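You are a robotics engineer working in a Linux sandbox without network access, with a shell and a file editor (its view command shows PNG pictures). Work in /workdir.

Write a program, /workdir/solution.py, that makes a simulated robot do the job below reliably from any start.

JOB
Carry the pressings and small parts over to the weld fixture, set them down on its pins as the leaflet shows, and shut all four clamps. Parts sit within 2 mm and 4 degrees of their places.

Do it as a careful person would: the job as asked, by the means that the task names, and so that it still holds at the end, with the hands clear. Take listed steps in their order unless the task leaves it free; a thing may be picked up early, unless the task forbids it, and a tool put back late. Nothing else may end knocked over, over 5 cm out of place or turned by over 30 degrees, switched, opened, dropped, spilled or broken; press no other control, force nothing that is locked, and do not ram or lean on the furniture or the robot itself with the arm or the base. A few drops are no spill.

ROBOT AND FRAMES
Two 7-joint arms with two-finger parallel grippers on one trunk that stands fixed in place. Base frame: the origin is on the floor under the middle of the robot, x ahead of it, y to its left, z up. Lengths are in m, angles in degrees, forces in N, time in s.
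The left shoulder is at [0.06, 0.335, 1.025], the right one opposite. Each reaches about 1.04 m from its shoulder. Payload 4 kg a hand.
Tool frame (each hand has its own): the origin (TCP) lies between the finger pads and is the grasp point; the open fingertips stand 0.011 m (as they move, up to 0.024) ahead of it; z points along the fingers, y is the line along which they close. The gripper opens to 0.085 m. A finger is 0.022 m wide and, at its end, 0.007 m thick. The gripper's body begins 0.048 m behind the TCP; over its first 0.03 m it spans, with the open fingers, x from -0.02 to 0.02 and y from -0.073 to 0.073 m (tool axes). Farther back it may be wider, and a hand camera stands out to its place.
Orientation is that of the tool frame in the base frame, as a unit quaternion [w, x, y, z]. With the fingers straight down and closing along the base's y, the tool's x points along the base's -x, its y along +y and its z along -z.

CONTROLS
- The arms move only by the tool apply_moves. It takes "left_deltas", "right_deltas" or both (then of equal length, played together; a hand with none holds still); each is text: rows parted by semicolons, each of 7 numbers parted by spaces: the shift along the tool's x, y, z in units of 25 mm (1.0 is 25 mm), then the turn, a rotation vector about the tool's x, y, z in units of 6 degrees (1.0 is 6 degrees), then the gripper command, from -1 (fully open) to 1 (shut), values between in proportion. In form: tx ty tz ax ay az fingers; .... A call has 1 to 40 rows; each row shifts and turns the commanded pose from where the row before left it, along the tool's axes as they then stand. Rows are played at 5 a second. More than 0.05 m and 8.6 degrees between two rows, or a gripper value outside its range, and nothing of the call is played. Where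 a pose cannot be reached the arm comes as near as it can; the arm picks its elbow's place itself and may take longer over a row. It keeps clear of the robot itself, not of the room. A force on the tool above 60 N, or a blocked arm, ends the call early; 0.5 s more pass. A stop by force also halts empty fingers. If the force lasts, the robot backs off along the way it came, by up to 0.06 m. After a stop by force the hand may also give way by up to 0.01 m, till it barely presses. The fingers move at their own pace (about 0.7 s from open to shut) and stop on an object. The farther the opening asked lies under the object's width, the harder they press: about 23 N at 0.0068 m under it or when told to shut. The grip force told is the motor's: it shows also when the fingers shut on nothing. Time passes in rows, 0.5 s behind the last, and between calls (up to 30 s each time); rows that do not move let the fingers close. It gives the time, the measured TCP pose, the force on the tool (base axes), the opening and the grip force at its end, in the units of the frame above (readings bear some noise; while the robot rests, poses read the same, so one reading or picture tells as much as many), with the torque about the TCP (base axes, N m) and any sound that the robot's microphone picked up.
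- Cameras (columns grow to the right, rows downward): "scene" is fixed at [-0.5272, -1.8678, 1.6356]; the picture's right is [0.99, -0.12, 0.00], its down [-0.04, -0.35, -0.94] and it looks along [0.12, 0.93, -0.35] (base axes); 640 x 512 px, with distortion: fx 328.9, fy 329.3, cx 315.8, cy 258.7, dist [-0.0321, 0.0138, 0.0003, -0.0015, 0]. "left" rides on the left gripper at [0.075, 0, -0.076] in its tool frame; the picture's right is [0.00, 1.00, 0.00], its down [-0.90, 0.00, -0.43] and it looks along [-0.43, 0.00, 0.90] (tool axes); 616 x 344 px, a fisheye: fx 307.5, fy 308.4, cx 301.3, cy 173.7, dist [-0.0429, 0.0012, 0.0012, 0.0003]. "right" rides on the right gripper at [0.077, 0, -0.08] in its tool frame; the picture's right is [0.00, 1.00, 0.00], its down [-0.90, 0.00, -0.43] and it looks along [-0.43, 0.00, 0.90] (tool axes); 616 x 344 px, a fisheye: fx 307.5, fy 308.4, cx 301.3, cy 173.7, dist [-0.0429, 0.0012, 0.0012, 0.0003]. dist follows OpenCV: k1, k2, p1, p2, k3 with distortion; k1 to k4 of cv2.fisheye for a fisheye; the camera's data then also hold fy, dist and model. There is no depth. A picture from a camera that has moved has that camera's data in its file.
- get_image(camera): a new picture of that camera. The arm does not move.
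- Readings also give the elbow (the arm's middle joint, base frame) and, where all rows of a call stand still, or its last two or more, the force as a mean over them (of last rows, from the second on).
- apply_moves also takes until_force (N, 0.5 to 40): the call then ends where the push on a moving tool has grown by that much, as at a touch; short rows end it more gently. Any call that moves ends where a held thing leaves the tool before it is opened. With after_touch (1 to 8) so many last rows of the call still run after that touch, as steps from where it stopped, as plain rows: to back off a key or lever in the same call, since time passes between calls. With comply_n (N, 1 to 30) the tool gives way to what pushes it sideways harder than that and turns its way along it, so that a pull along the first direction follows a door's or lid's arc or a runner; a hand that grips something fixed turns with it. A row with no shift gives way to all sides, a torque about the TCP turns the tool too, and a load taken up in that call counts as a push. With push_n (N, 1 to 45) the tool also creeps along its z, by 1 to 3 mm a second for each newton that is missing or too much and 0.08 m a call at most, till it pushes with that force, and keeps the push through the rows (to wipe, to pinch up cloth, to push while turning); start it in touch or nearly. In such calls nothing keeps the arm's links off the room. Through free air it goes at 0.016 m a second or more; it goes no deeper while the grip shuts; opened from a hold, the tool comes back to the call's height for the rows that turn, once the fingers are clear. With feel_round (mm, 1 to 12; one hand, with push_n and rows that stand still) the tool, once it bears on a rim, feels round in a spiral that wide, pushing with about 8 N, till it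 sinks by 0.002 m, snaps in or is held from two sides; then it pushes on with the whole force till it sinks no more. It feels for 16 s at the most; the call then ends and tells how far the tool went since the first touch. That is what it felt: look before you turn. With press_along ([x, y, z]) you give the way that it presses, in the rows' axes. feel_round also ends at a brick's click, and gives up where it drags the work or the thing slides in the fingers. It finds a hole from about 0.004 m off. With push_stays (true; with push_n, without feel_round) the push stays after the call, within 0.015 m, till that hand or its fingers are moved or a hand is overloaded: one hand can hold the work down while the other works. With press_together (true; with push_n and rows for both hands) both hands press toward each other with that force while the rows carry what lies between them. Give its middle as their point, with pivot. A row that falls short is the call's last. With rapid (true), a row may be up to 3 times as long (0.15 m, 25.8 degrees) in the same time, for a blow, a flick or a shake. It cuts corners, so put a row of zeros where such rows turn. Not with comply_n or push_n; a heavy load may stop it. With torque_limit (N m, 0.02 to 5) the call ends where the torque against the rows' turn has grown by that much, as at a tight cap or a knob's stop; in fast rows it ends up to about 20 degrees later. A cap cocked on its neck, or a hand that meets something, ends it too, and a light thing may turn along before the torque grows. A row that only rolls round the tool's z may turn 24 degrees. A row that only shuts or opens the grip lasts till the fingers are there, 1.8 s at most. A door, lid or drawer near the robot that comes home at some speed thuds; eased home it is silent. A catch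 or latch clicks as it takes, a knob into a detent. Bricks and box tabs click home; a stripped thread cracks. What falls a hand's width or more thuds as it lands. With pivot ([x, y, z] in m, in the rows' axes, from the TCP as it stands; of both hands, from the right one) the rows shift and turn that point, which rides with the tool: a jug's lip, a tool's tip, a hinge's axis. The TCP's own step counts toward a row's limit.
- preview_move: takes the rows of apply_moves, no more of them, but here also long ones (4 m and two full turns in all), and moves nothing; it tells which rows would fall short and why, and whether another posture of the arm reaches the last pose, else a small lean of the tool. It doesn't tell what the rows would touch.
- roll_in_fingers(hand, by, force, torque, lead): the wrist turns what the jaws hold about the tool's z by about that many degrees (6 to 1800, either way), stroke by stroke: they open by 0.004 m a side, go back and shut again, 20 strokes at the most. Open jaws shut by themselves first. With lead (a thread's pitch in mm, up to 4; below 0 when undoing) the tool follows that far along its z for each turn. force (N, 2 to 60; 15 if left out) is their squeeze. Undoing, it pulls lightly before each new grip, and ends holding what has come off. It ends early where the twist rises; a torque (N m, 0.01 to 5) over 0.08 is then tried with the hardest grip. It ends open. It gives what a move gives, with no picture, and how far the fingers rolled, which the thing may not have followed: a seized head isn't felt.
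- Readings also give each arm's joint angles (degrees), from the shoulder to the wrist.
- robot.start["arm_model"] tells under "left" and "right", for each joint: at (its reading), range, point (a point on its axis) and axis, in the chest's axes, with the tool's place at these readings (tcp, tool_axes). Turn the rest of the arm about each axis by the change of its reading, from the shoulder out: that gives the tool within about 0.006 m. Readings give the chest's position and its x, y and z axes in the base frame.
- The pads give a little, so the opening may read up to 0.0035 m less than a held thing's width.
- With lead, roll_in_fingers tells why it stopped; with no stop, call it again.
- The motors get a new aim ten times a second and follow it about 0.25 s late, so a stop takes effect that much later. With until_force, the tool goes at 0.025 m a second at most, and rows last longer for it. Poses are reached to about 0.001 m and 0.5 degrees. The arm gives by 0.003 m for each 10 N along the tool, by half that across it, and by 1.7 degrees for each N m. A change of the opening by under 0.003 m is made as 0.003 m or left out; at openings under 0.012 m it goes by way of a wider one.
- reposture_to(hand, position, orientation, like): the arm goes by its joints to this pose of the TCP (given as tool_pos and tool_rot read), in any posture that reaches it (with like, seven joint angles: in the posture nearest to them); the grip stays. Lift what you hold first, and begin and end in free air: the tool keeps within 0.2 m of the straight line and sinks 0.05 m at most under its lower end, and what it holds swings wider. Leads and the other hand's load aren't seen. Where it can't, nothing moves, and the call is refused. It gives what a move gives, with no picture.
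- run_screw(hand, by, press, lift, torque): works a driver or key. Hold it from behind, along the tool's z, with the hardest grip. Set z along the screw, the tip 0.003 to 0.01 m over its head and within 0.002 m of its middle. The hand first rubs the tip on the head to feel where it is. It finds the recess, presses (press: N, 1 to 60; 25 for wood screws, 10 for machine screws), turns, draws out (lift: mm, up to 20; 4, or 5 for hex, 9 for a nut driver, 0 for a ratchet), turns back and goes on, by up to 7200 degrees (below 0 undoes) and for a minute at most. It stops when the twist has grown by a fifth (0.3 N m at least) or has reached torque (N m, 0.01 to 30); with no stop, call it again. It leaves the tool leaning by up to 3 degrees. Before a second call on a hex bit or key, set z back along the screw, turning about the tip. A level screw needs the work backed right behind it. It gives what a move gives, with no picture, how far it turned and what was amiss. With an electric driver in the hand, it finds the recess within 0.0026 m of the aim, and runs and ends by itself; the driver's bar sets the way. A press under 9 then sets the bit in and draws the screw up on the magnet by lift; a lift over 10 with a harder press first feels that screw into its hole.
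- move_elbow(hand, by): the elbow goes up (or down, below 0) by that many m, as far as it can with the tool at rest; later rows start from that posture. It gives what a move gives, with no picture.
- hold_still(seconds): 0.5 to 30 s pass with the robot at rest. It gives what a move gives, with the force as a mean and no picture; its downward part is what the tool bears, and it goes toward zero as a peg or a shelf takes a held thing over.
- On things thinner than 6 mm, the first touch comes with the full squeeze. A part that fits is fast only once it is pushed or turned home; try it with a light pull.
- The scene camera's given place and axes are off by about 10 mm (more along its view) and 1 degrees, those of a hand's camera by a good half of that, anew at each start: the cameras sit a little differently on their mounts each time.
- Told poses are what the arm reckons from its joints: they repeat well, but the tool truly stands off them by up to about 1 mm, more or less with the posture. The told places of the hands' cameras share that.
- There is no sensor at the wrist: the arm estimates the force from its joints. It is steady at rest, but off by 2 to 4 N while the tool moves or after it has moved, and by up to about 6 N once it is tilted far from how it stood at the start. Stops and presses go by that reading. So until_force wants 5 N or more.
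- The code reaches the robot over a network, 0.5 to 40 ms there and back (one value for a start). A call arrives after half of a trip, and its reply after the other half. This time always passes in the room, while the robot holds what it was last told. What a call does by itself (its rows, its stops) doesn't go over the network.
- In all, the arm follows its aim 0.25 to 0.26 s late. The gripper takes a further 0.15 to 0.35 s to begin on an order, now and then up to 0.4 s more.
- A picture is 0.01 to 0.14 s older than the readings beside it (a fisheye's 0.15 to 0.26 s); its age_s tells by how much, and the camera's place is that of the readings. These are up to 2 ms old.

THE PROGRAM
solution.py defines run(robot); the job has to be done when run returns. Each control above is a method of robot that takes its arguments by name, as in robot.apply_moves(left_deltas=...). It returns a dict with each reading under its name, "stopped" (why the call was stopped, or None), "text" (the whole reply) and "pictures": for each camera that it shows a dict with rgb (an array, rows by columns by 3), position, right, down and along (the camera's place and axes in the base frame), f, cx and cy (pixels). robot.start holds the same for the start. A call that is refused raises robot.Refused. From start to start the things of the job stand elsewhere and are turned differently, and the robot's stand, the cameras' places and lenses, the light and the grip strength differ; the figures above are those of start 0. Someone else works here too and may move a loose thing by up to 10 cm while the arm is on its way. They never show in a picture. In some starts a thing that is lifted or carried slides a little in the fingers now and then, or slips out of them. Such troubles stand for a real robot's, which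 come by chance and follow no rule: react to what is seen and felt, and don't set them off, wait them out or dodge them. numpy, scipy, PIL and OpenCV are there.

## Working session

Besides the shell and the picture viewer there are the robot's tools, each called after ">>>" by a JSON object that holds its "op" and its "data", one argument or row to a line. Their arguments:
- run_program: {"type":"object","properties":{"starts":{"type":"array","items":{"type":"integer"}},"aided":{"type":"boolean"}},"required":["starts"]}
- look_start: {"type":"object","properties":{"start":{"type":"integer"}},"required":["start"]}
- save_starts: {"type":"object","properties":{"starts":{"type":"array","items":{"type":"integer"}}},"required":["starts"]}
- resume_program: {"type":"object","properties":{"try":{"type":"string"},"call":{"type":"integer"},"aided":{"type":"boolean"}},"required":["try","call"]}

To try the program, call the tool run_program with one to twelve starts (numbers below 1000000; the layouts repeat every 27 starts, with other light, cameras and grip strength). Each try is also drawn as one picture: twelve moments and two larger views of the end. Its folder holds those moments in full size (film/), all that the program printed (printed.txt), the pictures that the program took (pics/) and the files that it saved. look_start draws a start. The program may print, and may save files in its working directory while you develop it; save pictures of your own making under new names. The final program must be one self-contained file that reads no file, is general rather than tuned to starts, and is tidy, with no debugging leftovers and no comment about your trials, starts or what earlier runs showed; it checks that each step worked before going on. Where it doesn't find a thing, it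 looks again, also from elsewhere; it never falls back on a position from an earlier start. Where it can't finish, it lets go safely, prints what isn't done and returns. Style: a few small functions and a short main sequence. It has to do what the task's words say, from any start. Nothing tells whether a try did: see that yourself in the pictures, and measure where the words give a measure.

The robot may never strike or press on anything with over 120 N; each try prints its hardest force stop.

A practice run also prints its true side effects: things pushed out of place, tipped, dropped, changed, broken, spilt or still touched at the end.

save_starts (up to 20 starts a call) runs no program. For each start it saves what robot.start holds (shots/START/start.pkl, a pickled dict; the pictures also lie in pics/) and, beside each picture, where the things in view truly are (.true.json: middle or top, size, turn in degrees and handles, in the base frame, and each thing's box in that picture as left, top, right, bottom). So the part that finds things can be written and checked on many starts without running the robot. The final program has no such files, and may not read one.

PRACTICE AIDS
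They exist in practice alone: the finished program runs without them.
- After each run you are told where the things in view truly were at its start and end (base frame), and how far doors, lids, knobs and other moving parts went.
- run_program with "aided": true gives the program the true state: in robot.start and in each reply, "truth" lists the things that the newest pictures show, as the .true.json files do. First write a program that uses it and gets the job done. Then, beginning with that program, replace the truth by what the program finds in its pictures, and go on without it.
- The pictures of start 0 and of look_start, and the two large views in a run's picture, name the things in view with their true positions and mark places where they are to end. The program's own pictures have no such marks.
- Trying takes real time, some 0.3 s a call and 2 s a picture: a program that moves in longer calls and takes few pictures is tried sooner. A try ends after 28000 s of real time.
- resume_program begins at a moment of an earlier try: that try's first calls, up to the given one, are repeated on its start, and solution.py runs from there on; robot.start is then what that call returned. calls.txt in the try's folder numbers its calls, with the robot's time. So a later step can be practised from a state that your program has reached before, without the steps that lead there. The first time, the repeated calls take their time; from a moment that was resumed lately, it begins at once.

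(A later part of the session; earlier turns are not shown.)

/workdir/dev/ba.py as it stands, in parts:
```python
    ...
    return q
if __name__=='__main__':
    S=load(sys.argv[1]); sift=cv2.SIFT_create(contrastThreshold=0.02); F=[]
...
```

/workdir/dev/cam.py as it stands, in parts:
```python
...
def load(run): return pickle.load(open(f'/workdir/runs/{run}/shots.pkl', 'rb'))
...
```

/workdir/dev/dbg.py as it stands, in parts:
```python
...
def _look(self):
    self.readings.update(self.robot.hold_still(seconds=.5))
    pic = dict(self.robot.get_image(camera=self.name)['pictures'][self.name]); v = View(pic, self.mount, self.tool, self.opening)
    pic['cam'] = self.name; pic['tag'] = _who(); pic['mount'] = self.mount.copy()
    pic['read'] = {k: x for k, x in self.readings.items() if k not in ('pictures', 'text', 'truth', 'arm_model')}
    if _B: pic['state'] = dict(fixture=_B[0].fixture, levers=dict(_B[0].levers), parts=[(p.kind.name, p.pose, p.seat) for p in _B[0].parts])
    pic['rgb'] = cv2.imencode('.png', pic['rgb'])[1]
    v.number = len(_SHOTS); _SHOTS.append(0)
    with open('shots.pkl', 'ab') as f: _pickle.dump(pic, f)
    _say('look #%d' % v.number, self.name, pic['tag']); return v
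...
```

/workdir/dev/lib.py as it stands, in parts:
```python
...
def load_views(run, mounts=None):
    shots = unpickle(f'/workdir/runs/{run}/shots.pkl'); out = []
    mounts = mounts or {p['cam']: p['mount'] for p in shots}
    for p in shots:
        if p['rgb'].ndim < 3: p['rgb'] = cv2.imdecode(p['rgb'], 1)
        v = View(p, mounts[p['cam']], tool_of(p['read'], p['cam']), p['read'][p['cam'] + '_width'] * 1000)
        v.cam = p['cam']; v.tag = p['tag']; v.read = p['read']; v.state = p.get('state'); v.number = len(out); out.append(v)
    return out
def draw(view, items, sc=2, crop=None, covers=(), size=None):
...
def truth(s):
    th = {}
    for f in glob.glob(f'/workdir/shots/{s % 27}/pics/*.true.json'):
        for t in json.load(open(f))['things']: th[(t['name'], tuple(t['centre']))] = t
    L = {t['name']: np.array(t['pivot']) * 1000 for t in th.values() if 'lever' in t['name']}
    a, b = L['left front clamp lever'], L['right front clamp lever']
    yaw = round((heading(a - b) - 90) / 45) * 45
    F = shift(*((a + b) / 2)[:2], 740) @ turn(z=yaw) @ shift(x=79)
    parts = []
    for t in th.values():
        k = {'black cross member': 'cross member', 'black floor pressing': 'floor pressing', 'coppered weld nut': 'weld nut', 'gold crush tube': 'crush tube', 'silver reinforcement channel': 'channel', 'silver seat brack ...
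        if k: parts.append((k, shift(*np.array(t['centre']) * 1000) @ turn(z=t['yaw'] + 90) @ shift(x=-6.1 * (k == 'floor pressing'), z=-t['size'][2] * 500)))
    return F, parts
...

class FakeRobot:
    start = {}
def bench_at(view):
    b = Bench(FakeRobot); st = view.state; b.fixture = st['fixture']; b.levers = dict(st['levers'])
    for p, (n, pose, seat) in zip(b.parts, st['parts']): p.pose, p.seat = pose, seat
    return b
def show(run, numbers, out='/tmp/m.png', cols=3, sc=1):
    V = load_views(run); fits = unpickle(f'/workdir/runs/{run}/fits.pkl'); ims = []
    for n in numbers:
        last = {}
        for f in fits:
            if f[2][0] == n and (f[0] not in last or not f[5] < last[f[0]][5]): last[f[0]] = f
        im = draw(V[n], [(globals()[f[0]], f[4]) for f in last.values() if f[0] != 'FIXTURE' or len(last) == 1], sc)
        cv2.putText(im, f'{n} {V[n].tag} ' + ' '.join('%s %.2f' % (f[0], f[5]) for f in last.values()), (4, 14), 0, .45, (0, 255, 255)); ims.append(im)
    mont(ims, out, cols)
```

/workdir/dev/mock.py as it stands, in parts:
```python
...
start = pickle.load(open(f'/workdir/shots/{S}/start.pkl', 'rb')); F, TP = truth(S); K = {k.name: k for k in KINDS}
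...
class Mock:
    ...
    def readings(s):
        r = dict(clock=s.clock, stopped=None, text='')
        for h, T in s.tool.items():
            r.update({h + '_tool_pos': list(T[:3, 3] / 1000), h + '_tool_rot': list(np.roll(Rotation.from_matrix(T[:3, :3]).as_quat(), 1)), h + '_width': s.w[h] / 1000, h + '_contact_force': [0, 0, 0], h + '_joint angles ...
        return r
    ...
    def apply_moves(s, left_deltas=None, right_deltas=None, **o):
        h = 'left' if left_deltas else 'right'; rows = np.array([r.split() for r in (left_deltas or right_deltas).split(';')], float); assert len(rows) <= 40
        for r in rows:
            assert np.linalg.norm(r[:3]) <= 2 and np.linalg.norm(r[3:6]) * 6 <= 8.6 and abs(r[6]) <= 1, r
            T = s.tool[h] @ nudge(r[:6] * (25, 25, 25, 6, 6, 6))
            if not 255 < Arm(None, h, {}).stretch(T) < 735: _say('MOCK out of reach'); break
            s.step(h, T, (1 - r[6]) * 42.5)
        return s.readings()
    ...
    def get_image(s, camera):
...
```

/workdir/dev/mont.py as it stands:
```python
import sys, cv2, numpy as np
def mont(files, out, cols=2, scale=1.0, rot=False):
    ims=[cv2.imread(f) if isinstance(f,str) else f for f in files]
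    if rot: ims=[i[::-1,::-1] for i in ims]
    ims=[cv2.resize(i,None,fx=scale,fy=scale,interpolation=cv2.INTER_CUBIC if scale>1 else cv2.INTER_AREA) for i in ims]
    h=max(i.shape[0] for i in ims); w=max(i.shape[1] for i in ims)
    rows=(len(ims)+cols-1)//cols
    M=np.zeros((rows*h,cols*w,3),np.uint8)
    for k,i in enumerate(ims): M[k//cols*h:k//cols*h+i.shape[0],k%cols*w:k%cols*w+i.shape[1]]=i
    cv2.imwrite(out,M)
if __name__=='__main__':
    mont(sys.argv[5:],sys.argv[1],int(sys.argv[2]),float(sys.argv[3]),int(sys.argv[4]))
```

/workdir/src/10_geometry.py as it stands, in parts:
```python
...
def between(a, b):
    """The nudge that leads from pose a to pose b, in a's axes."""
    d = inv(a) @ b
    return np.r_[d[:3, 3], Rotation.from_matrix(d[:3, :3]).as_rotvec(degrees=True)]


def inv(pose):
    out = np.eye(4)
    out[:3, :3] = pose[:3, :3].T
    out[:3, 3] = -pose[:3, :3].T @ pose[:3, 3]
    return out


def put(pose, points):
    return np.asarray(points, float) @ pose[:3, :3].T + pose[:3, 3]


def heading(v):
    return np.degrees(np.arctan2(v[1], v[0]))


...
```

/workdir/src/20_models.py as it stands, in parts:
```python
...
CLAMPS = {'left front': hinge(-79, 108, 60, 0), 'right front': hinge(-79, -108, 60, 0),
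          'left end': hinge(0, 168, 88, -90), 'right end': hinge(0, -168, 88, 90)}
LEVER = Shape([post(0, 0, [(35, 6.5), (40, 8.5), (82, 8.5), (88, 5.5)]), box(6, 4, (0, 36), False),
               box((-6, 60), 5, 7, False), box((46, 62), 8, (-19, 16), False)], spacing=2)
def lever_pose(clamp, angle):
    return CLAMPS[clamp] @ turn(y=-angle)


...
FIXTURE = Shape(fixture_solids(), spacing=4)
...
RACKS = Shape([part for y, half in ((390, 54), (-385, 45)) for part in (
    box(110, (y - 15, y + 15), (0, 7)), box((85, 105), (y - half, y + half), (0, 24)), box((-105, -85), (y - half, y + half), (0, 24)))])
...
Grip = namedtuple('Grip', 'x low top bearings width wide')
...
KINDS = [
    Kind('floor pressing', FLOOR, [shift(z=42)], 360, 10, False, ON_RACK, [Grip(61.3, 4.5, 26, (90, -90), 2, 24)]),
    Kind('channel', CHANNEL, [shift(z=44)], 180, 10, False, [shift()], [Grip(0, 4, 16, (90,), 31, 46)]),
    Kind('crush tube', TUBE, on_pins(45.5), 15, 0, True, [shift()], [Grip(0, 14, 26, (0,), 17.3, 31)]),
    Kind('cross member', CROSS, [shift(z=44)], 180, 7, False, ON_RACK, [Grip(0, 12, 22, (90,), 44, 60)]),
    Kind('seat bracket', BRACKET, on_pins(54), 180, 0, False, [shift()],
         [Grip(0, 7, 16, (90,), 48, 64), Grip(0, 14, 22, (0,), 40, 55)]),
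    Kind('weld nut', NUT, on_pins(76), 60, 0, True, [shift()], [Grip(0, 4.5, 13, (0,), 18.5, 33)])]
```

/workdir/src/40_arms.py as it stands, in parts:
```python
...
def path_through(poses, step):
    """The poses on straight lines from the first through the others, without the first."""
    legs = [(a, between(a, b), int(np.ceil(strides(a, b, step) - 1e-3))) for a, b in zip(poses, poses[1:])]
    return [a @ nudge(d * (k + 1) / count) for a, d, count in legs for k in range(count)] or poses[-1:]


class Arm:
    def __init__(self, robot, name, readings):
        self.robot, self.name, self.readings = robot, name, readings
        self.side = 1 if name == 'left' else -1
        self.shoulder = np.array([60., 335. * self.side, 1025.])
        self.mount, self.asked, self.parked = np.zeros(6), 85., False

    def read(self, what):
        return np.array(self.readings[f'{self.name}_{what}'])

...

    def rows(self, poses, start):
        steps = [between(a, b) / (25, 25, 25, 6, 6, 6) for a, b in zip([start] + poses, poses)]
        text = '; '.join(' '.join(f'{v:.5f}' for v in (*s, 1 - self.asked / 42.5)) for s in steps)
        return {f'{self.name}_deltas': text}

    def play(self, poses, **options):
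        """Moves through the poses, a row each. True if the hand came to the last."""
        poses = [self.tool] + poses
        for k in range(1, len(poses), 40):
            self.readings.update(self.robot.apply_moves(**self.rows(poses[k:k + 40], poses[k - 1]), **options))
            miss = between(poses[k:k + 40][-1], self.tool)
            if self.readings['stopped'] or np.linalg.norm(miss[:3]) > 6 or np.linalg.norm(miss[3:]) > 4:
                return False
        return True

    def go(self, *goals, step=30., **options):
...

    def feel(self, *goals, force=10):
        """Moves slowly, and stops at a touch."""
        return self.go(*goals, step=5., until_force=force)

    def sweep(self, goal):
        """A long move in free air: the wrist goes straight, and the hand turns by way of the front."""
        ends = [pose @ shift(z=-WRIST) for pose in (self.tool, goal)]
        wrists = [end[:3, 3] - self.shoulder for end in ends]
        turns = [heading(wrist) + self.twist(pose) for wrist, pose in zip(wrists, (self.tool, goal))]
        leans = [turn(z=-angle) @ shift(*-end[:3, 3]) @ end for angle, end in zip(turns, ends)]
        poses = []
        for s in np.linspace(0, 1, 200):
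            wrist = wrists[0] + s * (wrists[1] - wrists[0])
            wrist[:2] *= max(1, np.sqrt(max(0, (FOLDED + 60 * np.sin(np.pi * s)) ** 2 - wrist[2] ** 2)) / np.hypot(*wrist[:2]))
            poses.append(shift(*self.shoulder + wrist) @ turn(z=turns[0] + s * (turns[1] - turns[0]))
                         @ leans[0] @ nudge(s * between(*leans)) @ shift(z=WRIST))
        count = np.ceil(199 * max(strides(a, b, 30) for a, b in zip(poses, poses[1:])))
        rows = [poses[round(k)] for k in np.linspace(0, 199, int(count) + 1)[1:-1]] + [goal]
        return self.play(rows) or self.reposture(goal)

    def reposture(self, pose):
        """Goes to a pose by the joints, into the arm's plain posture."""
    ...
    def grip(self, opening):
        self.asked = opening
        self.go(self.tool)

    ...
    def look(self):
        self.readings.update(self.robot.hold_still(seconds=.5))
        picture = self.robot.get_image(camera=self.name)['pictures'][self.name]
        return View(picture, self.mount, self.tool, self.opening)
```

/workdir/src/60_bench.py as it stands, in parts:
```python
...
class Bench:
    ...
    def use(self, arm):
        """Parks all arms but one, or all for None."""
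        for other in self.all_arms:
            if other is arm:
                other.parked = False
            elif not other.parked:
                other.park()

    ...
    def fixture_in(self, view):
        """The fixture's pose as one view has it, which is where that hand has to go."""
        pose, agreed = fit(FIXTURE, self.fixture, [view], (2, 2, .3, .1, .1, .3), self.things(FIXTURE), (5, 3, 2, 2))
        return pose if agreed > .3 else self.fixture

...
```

```bash
cd /workdir && cat dev/t5.py && cat dev/mock.py | head -150
```

```text
exec(open('/workdir/dev/lib.py').read())
arms=[Arm(None,n,{}) for n in ('left','right')]
def tl(p): return 180-tilt_of(p)
for s in map(int,sys.argv[1:]):
    F,parts=truth(s); parts=[list(p) for p in parts]
    if s==11:
        for p in parts:
            if p[0]=='floor pressing': p[1]=p[1]@shift(z=19)@turn(x=-10.4)@shift(z=-19+19)@shift(z=-19+ (759-p[1][2,3]))
    K={k.name:k for k in KINDS}; print('start',s,F[:2,3].round(),round(heading(F[:3,0])))
    done=[]
    for kind in KINDS:
        seats=[F@x for x in kind.seats]
        mine=sorted([p for p in parts if p[0]==kind.name],key=lambda p:-(inv(F)@p[1])[1,3])
        for p,seat in zip(mine,seats):
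            t=time.time()
            things=[(FIXTURE,F),(RACKS,F)]+[(LEVER,F@lever_pose(c,95)) for c in CLAMPS]+[(K[q[0]].shape,q[1]) for q in parts if q is not p]
            foot=max(110,put(inv(F)@p[1],kind.shape.corners)[:,0].max()+10)
            room=Room(things,F@shift(x=foot)@turn(y=-54))
            cost,pl=plan_move(room,arms,kind,p[1],[seat])
            loc=(inv(F)@p[1])[:2,3].round()
            if pl is None: print('   %-15s'%kind.name,loc,'NO PLAN',round(time.time()-t,1))
            else:
                lo=pl.lower[0]@inv(pl.hold)
                print('   %-15s'%kind.name,loc,'cost %.1f'%cost,pl.arm.name,'w',pl.grip.width,'tilt %.0f'%tl(pl.hold),'tw %.0f %.0f'%(pl.arm.twist(pl.lift[0]),pl.arm.twist(pl.lower[0])),'drop %.0f roll %.0f/%.0f'%(lo[2,3]-seat[2,3],tilt_of(pl.lift[0]@inv(pl.hold)),tilt_of(lo)),
                 'app',(pl.approach[1]-pl.approach[0])[:3,3].round().any(),'lift',(pl.lift[1]-pl.lift[0])[:3,3].round().any(),'gaps %.1f %.1f'%(room.gap(hand_balls(pl.grip.wide),pl.approach[:1]),room.gap(hand_balls(pl.grip.wide),pl.lower[:1])),'t %.1f'%(time.time()-t))
            p[1]=seat
"""A crude kinematic stand-in for the robot, with a ray-cast picture: for testing the program's logic offline.
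usage: mock.py start [fault ...]"""
import sys, os, pickle, glob, json
os.makedirs(f'/workdir/runs/mock{sys.argv[1]}', exist_ok=True); os.chdir(f'/workdir/runs/mock{sys.argv[1]}')
exec(open('/workdir/dev/lib.py').read()); exec(open('/workdir/dev/dbg.py').read())
S = int(sys.argv[1]); FAULTS = [f.split(':') for f in sys.argv[2:]]
start = pickle.load(open(f'/workdir/shots/{S}/start.pkl', 'rb')); F, TP = truth(S); K = {k.name: k for k in KINDS}
PIC = start['pictures']['left']; rng = np.random.default_rng(S)
u = np.stack(np.meshgrid(np.arange(616), np.arange(344)), -1); fl = (u - (PIC['cx'], PIC['cy'])) / (PIC['f'], PIC['fy']); be = an = np.linalg.norm(fl, axis=-1, keepdims=True) + 1e-9
for _ in range(6): an = be / np.polyval(np.r_[PIC['dist'][::-1], 1], an ** 2)
RAYS = np.concatenate([np.sin(an) * fl / be, np.cos(an)], -1).astype(np.float32)
COL = {'floor pressing': (60, 60, 62), 'cross member': (75, 75, 80), 'channel': (225, 225, 230), 'seat bracket': (225, 225, 230), 'crush tube': (200, 165, 70), 'weld nut': (200, 110, 60)}
class Refused(Exception): pass
class Mock:
    Refused = Refused
    def __init__(s):
        s.tool = {h: tool_of(start, h) for h in ('left', 'right')}; s.w = {'left': 85., 'right': 85.}; s.clock = 0
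        s.parts = [[K[k], P.copy(), None] for k, P in TP]; s.lev = dict.fromkeys(CLAMPS, 95.); s.holdlev = None; s.count = {}
        s.mount = {h: rng.normal(size=6) * [4, 4, 8, .4, .4, .4] for h in s.w}; s.start = s.readings()
    def readings(s):
        r = dict(clock=s.clock, stopped=None, text='')
        for h, T in s.tool.items():
            r.update({h + '_tool_pos': list(T[:3, 3] / 1000), h + '_tool_rot': list(np.roll(Rotation.from_matrix(T[:3, :3]).as_quat(), 1)), h + '_width': s.w[h] / 1000, h + '_contact_force': [0, 0, 0], h + '_joint angles': [0] * 7, h + '_elbow': [0, 0, 1.3]})
        return r
    def settle(s, p):
        kind, P = p[0], p[1]; L = inv(F) @ P
        for seat in kind.seats:
            if np.linalg.norm((L - seat)[:2, 3]) < 4 and L[2, 2] > .9: p[1] = F @ seat @ turn(z=heading(L[:3, 0])); return
        up = max((np.array(a, float) for a in [(0, 0, 1), (0, 0, -1), (1, 0, 0), (-1, 0, 0), (0, 1, 0), (0, -1, 0)]), key=lambda a: P[2, :3] @ a)
        if kind.name == 'crush tube' and abs(up[2]) < .5: up = P[2, :3] * (1, 1, 0); up /= np.linalg.norm(up)
        w = P[:3, :3] @ up; ax = np.cross(w, (0, 0, 1)); c = put(P, kind.shape.corners.mean(0))
        P = shift(*c) @ turn(*np.degrees(ax * np.arcsin(min(1, np.linalg.norm(ax))) / (np.linalg.norm(ax) + 1e-9))) @ shift(*-c) @ P
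        l = put(inv(F), c); z = 24 if len(kind.lies) > 3 and 320 < abs(l[1]) < 450 and abs(l[0]) < 90 else 0
        if -101 < l[0] < 91 and abs(l[1]) < 189: z = 44 if -50 < l[0] < 60 and abs(l[1]) < 140 and any(q[0].name == 'floor pressing' and q is not p and np.linalg.norm((q[1] - F)[:2, 3]) < 5 for q in s.parts) else 16
        p[1] = shift(z=BENCH + z - put(P, kind.shape.corners)[:, 2].min()) @ P
    def faults(s, h):
        for f in list(FAULTS):
            for p in s.parts:
                if f[1] not in p[0].name or f not in FAULTS: continue
                l = put(inv(F), p[1][:3, 3]); v = np.array([float(x) for x in f[2].split(',')] + [0] * 6)[:6]
                if f[0] == 'move' and p[2] is None and l[2] < 35 and np.linalg.norm(s.tool[h][:3, 3] - p[1][:3, 3]) < float(f[3]) and s.w[h] < 80:
                    p[1] = shift(*F[:3, :3] @ v[:3]) @ p[1] @ turn(*v[3:]); s.settle(p); FAULTS.remove(f); _say('FAULT', f)
                if f[0] in ('drop', 'slide') and p[2] is not None and (l[2] > 90 if f[3] == 'lift' else np.hypot(l[0], l[1]) < float(f[3])):
                    c = p[0].shape.corners.mean(0); p[1] = shift(*F[:3, :3] @ v[:3]) @ p[1] @ shift(*c) @ turn(*v[3:]) @ shift(*-c); FAULTS.remove(f); _say('FAULT', f)
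                    if f[0] == 'drop': p[2] = None; s.settle(p)
                    else: p[2] = (h, inv(s.tool[h]) @ p[1], p[2][2])
    def step(s, h, T, asked):
        s.tool[h] = T; s.clock += .2; held = [p for p in s.parts if p[2] and p[2][0] == h]
        for p in held:
            p[1] = T @ p[2][1]
            if asked > p[2][2] + 1: p[2] = None; s.settle(p)
        tip = put(T, (0, 0, 12))
        if s.holdlev and asked < 17: l = put(inv(F @ CLAMPS[s.holdlev]), tip); s.lev[s.holdlev] = np.clip(np.degrees(np.arctan2(-l[0], l[2])), 0, 95); s.w[h] = 17; return
        s.holdlev = None
        if not any(p[2] and p[2][0] == h for p in s.parts) and asked < s.w[h] - .5:
            for p in s.parts:
                q = put(inv(T) @ p[1], p[0].shape.skin); q = q[(abs(q[:, 0]) < 11) & (q[:, 2] < 23) & (q[:, 2] > -15) & (abs(q[:, 1]) < s.w[h] / 2)]
                if len(q) and np.ptp(q[:, 1]) > asked: p[2] = (h, shift(y=-(q[:, 1].max() + q[:, 1].min()) / 2) @ inv(T) @ p[1], np.ptp(q[:, 1]))
            for c, a in s.lev.items():
                if asked < 17 and np.linalg.norm(put(F @ lever_pose(c, a), (0, 0, 70)) - tip) < 12: s.holdlev = c
        s.w[h] = max([asked] + [p[2][2] for p in s.parts if p[2] and p[2][0] == h]); s.faults(h)
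    def apply_moves(s, left_deltas=None, right_deltas=None, **o):
        h = 'left' if left_deltas else 'right'; rows = np.array([r.split() for r in (left_deltas or right_deltas).split(';')], float); assert len(rows) <= 40
        for r in rows:
            assert np.linalg.norm(r[:3]) <= 2 and np.linalg.norm(r[3:6]) * 6 <= 8.6 and abs(r[6]) <= 1, r
            T = s.tool[h] @ nudge(r[:6] * (25, 25, 25, 6, 6, 6))
            if not 255 < Arm(None, h, {}).stretch(T) < 735: _say('MOCK out of reach'); break
            s.step(h, T, (1 - r[6]) * 42.5)
        return s.readings()
    def reposture_to(s, hand, position, orientation, like):
        s.step(hand, tool_of({hand + '_tool_pos': position, hand + '_tool_rot': orientation}, hand), s.w[hand]); s.clock += 3; return s.readings()
    def hold_still(s, seconds): s.clock += seconds; return s.readings()
    def get_image(s, camera):
        told = s.tool[camera] @ CAMERA @ turn(z=90); cam = told @ nudge(s.mount[camera]); eye = cam[:3, 3]
        R = RAYS @ cam[:3, :3].T.astype(np.float32); D = np.where(R[..., 2] < -.01, (BENCH - eye[2]) / np.minimum(R[..., 2], -.01), 1e4); im = np.full((344, 616, 3), 150.)
        v = View.__new__(View); v.focal, v.centre, v.dist = np.array([PIC['f'], PIC['fy']]), np.array([PIC['cx'], PIC['cy']]), np.array(PIC['dist'])
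        items = [(x, F, (205, 200, 210) if k == 0 else (170, 80, 40) if 1 <= (k - 1) % 14 + 1 <= 3 and k < 29 else (110, 110, 105), None) for k, x in enumerate(FIXTURE.solids)] + [(x, F, (90, 110, 110), None) for x in RACKS.solids]
        items += [(x, F @ lever_pose(c, a), (200, 35, 30) if k == 0 else (190, 190, 190), None) for c, a in s.lev.items() for k, x in enumerate(LEVER.solids)]
        items += [(x, p[1], COL[p[0].name], p[0]) for p in s.parts for x in p[0].shape.solids]
        half, tip = s.w[camera] / 2, fingertip(s.w[camera]); items += [(box(11, (g * half, g * (half + 7)), (tip - 38, tip)), s.tool[camera], (30, 30, 30), None) for g in SIDES]
        for x, P, col, kind in items:
            loc = put(inv(cam) @ P, np.vstack([x.points] + [x.edges[:, 0] * t + x.edges[:, 1] * (1 - t) for t in (.25, .5, .75)])); px = v.pixels(loc)
            a, b = np.clip(px.min(0) - 4, 0, (616, 344)).astype(int), np.clip(px.max(0) + 5, 0, (616, 344)).astype(int)
            if (b <= a).any() or (loc[:, 2] < -30).all(): continue
            w = slice(a[1], b[1]), slice(a[0], b[0]); r = R[w] @ P[:3, :3]; e = put(inv(P), eye); den = r @ x.planes[:, :3].T; t = -(x.planes[:, :3] @ e + x.planes[:, 3]) / np.where(abs(den) < 1e-9, 1e-9, den)
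            ent = np.where(den < 0, t, -1e9); k = ent.argmax(-1); t0 = ent.max(-1); hit = (t0 < np.where(den >= 0, t, 1e9).min(-1)) & (t0 > 0) & (t0 < D[w])
            n = x.planes[:, :3] @ P[:3, :3].T; c = (.6 + .4 * n @ (.3, .2, .93))[k][..., None] * np.array(col)
            if kind:
                q = e + r * t0[..., None]
                for y, rad in {'floor pressing': [(70, 4.7), (-70, 4.7), (0, 8.7)], 'channel': [(70, 4.9), (-70, 4.9)], 'cross member': [(70, 4.8), (-70, 4.8), (25, 7.8), (-25, 7.8)]}.get(kind.name, [(0, 5.2)]): c[np.hypot(q[..., 0], q[..., 1] - y) < rad] = 15
            D[w][hit] = t0[hit]; im[w][hit] = c[hit]
        rgb = np.clip(cv2.GaussianBlur(im, (0, 0), .7) + rng.normal(size=im.shape) * 1.5, 0, 255).astype(np.uint8)
        return {'pictures': {camera: dict(PIC, rgb=rgb, position=list(told[:3, 3] / 1000), right=list(told[:3, 0]), down=list(told[:3, 1]), along=list(told[:3, 2]))}}
m = Mock(); run(m)
bad = [(p[0].name, _loc(p[1])) for p in m.parts if not any(np.linalg.norm((inv(F) @ p[1] - x)[:3, 3]) < 2 and abs(wrap(heading((inv(F) @ p[1])[:3, 0]), p[0].period)) < max(4, 8 * (p[0].period == 15)) for x in p[0].seats)]
print('MOCK', S, 'clock %.0f' % m.clock, 'bad', bad, 'levers', np.round(list(m.lev.values())), 'unused faults', FAULTS)
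```

```bash
cd /workdir && cat > /tmp/lv.py <<'EOF'
import sys; sys.path.insert(0,'/workdir/dev')
from lib import *
V=load_views('011_start2'); ims=[]
for n,c in ((3,'right front'),(4,'right front'),(64,'right front'),(59,'left end'),(63,'right end'),(83,'left front'),(85,'right front'),(87,'left end'),(89,'right end'),(29,'right front')):
    v=V[n]; b=bench_at(V[17]); F=b.fixture_in(v)
    P=F@lever_pose(c,95)
    ims.append(draw(v,[(LEVER,P)],4,crop=(put(P,(0,0,50)),48)))
mont(ims,'/tmp/m.png',5)
EOF
python3 /tmp/lv.py
```

```text
(no output)
```

View /tmp/m.png

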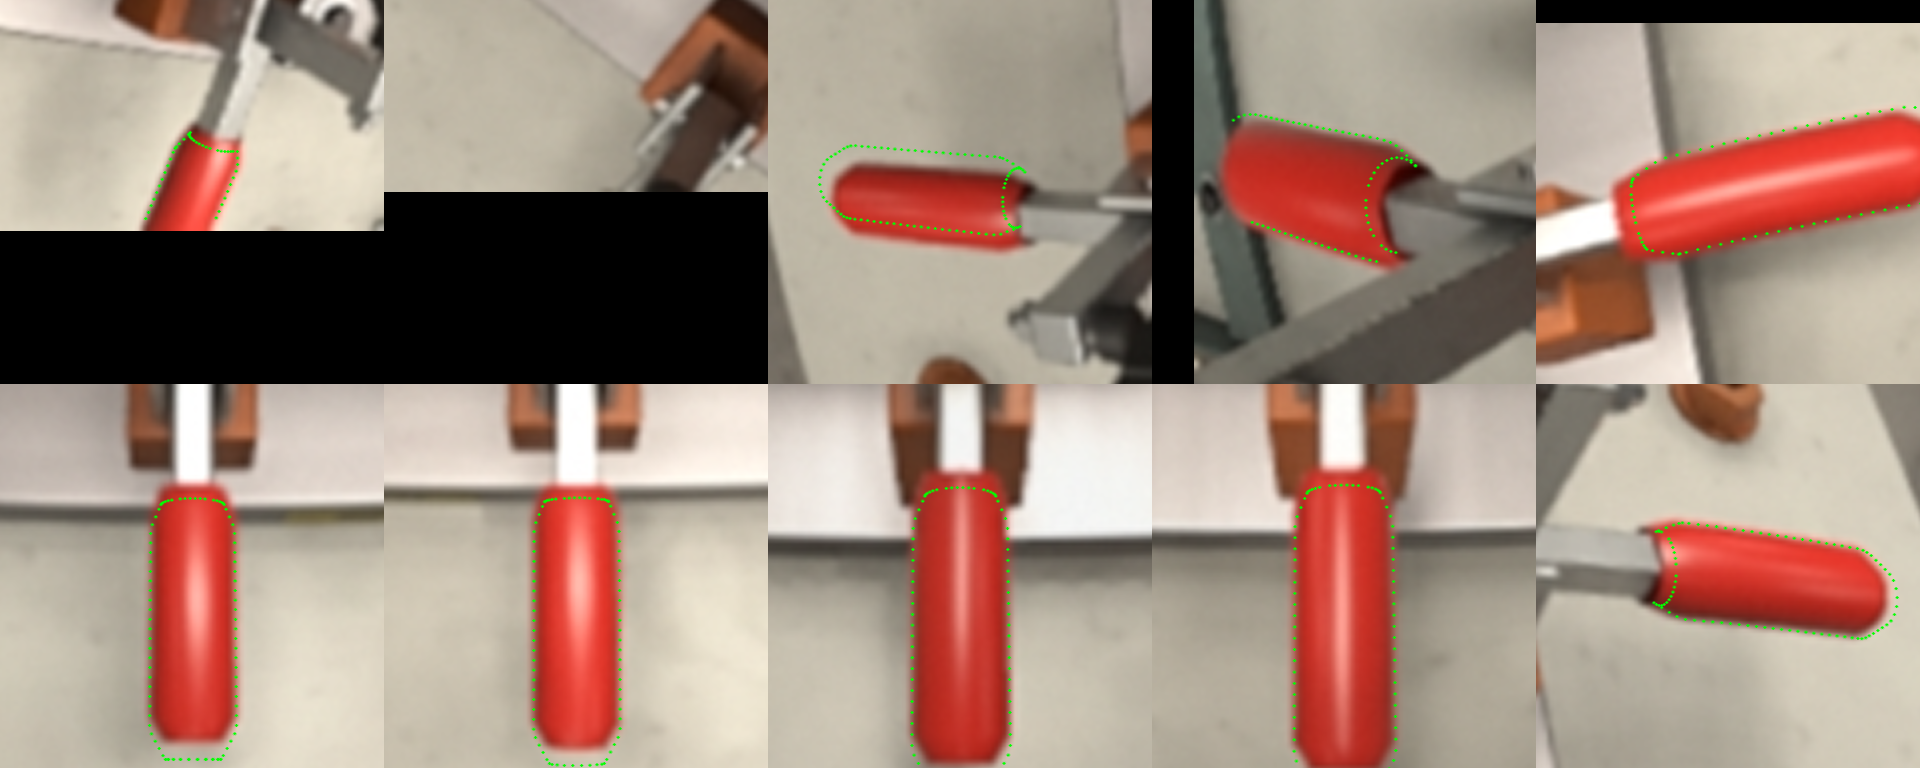

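```bash
cd /workdir && python3 - <<'EOF'
import re
def sub(f, a, b):
    s = open(f).read(); assert a in s, (f, a); open(f, 'w').write(s.replace(a, b))
sub('src/20_models.py', "[(35, 6.5), (40, 8.5), (82, 8.5), (88, 5.5)]", "[(32.3, 6.5), (37, 8.4), (80, 8.4), (85.3, 5.5)]")
sub('src/20_models.py', "Grip(0, 4.5, 13, (0,), 18.5, 33)", "Grip(0, 4.5, 13, (0,), 22, 35)")
f = 'src/40_arms.py'
sub(f, """        self.mount, self.asked, self.parked = np.zeros(6), 85., False
""", """        self.mount, self.parked = np.zeros(6), False
        self.aim, self.asked = self.tool, 85.
""")
s = open(f).read()
a, b = s.index("    def rows(self"), s.index("    def feel(self")
s = s[:a] + '''    def rows(self, poses):
        steps = [between(a, b) / (25, 25, 25, 6, 6, 6) for a, b in zip([self.aim] + poses, poses)]
        text = '; '.join(' '.join(f'{v:.5f}' for v in (*s, 1 - self.asked / 42.5)) for s in steps)
        return {f'{self.name}_deltas': text}

    def play(self, poses, **options):
        """Moves through the poses, a row each. True if the hand came to the last."""
        for batch in (poses[k:k + 40] for k in range(0, len(poses), 40)):
            self.readings.update(self.robot.apply_moves(**self.rows(batch), **options))
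            miss = between(batch[-1], self.tool)
            if self.readings['stopped'] or np.linalg.norm(miss[:3]) > 8 or np.linalg.norm(miss[3:]) > 5:
                self.aim = self.tool
                return False
            self.aim = batch[-1]
        return True

    def go(self, *goals, step=30., **options):
        """Moves through the goals on straight lines."""
        return self.play(path_through([self.aim, *goals], step), **options)

''' + s[b:]
s = s.replace("for pose in (self.tool, goal)]", "for pose in (self.aim, goal)]").replace("zip(wrists, (self.tool, goal))", "zip(wrists, (self.aim, goal))")
s = s.replace("return self.play(rows) or self.reposture(goal)", "return self.play(rows) or not self.readings['stopped'] and self.reposture(goal)")
s = s.replace("""            return False
        return not self.readings['stopped']""", """            return False
        self.aim = self.tool
        return not self.readings['stopped']""")
s = s.replace("""        self.asked = opening
        self.go(self.tool)""", """        self.asked = opening
        self.go(self.aim)""")
s = s.replace("""        picture = self.robot.get_image""", """        self.aim = self.tool
        picture = self.robot.get_image""")
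open(f, 'w').write(s)
sub('dev/dbg.py', """    pic = dict(self.robot.get_image(camera=self.name)['pictures'][self.name]);""", """    self.aim = self.tool; _r = self.robot.get_image(camera=self.name)
    pic = dict(_r['pictures'][self.name]); pic['truth'] = _r.get('truth');""")
sub('dev/lib.py', "v.cam = p['cam'];", "v.truth = p.get('truth'); v.cam = p['cam'];")
sub('dev/lib.py', "class FakeRobot:\n    start = {}", "class FakeRobot:\n    start = pickle.load(open('/workdir/shots/0/start.pkl', 'rb'))")
sub('dev/t5.py', "Arm(None,n,{})", "Arm(None,n,FakeRobot.start)")
sub('dev/mock.py', "Arm(None, h, {})", "Arm(None, h, start)")
EOF
cat > /tmp/t8.py <<'EOF'
exec(open('/workdir/dev/lib.py').read())
import matplotlib; matplotlib.use('Agg')
EOF
python3 /tmp/t8.py; (python3 dev/t5.py 0 1 3 5 6 7 9 10 11 > /tmp/a.txt &  python3 dev/t5.py 13 14 16 17 18 21 22 23 24 26 > /tmp/b.txt; wait); cat /tmp/a.txt /tmp/b.txt | awk '/start/ || /NO PLAN/ {print; next} {for(i=1;i<=NF;i++) if($i=="cost" && $(i+1)>13) print}'
```

```text
start 0 [715. -70.] 0
   channel         [-162. -452.] cost 19.2 right w 31 tilt 20 tw -91 77 drop 0 roll 0/0 app False lift True gaps 6.3 6.4 t 2.8
start 1 [715.  30.] 0
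   channel         [  34. -482.] cost 17.9 right w 31 tilt 28 tw -23 72 drop 0 roll 0/0 app False lift True gaps 6.5 6.5 t 1.5
   crush tube      [ 24. 230.] cost 14.1 left w 17.3 tilt 57 tw -93 71 drop 3 roll 0/0 app True lift True gaps 4.0 4.3 t 4.5
start 3 [ 491. -519.] -45
   seat bracket    [ 26. 259.] cost 27.4 right w 40 tilt 0 tw -22 -29 drop 9 roll 0/0 app False lift True gaps 11.3 5.1 t 0.6
start 5 [715. -20.] 0
   channel         [-165. -346.] cost 16.6 left w 31 tilt 44 tw -47 -79 drop 0 roll 0/0 app True lift False gaps 0.2 5.0 t 0.4
start 6 [715. -70.] 0
   seat bracket    [ 18. 236.] cost 40.4 left w 40 tilt 50 tw -3 39 drop 9 roll 0/0 app True lift True gaps 4.9 1.9 t 0.8
start 7 [715. -70.] 0
start 9 [715. -20.] 0
   channel         [-147. -324.] cost 19.1 left w 31 tilt 36 tw -39 -76 drop 0 roll 0/0 app False lift True gaps 6.6 6.6 t 4.5
start 10 [715. -70.] 0
   seat bracket    [-73. 308.] NO PLAN 0.3
start 11 [715. -20.] 0
   floor pressing  [-127.  380.] cost 22.4 left w 2 tilt 36 tw -18 -77 drop 0 roll 10/4 app False lift False gaps 24.4 29.1 t 1.6
   channel         [ -49. -252.] cost 17.3 right w 31 tilt 20 tw -12 73 drop 0 roll 0/0 app False lift True gaps 6.3 6.4 t 3.5
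start 13 [715. -20.] 0
   seat bracket    [   1. -257.] cost 21.6 right w 48 tilt 20 tw 30 78 drop 9 roll 0/0 app True lift True gaps 1.4 4.4 t 0.6
start 14 [715. -20.] 0
   channel         [-101. -305.] cost 20.8 left w 31 tilt 36 tw 53 -76 drop 0 roll 5/0 app False lift False gaps 0.6 6.6 t 0.3
start 16 [ 527. -484.] -45
   floor pressing  [  1. 384.] cost 13.2 right w 2 tilt 20 tw -63 -124 drop 0 roll 6/0 app False lift False gaps 34.0 47.3 t 0.1
   weld nut        [-137. -104.] cost 16.5 left w 22 tilt 57 tw -67 27 drop 9 roll 0/0 app True lift True gaps 6.7 5.1 t 0.3
start 17 [590. 420.] 45
start 18 [ 715. -120.] 0
   floor pressing  [  0. 384.] cost 13.7 left w 2 tilt 44 tw 1 -71 drop 0 roll 0/8 app False lift False gaps 29.8 19.1 t 0.3
   seat bracket    [ 54. 264.] NO PLAN 0.4
   seat bracket    [  24. -260.] NO PLAN 0.4
start 21 [715.  80.] 0
   channel         [  56. -262.] cost 14.2 right w 31 tilt 10 tw 1 60 drop 3 roll 0/7 app False lift False gaps 6.0 5.8 t 0.4
start 22 [ 456. -555.] -45
start 23 [ 715. -120.] 0
   floor pressing  [ -4. 397.] cost 14.0 left w 2 tilt 44 tw -32 -71 drop 0 roll 0/8 app False lift False gaps 29.8 19.1 t 0.2
start 24 [715. -70.] 0
   seat bracket    [  58. -244.] NO PLAN 0.4
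start 26 [715.  80.] 0Traceback (most recent call last):
  File "/tmp/t8.py", line 2, in <module>
    import matplotlib; matplotlib.use('Agg')
    ^^^^^^^^^^^^^^^^^
ModuleNotFoundError: No module named 'matplotlib'
```

```bash
cd /workdir && cat > dev/top.py <<'EOF'
exec(open('/workdir/dev/lib.py').read())
K={k.name:k for k in KINDS}
def top(things,F,label,sc=.75):
    im=np.full((int(480*sc),int(1240*sc),3),255,np.uint8)
    items=[]
    for shape,P in things:
        for s in shape.solids: q=put(inv(F)@P,s.points); items.append((q[:,2].max(),q))
    for z,q in sorted(items,key=lambda t:t[0]):
        h=cv2.convexHull((np.c_[620-q[:,1],230-q[:,0]]*sc).astype(np.int32)); c=cv2.applyColorMap(np.uint8([[min(255,z*2.2)]]),cv2.COLORMAP_TURBO)[0,0].tolist()
        cv2.fillConvexPoly(im,h,c); cv2.polylines(im,[h],True,(0,0,0))
    cv2.putText(im,label,(5,20),0,.6,(0,0,0)); return im
if __name__=='__main__':
    ims=[]
    for s in map(int,sys.argv[1:]):
        F,parts=truth(s)
        ims.append(top([(FIXTURE,F),(RACKS,F)]+[(LEVER,F@lever_pose(c,95)) for c in CLAMPS]+[(K[k].shape,P) for k,P in parts],F,f'{s} F={F[:2,3].round()} yaw {heading(F[:3,0]):.0f}'))
    mont(ims,'/tmp/m.png',2)
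EOF
python3 dev/top.py 3 6 10 13 18 24 16 1
```

```text
(no output)
```

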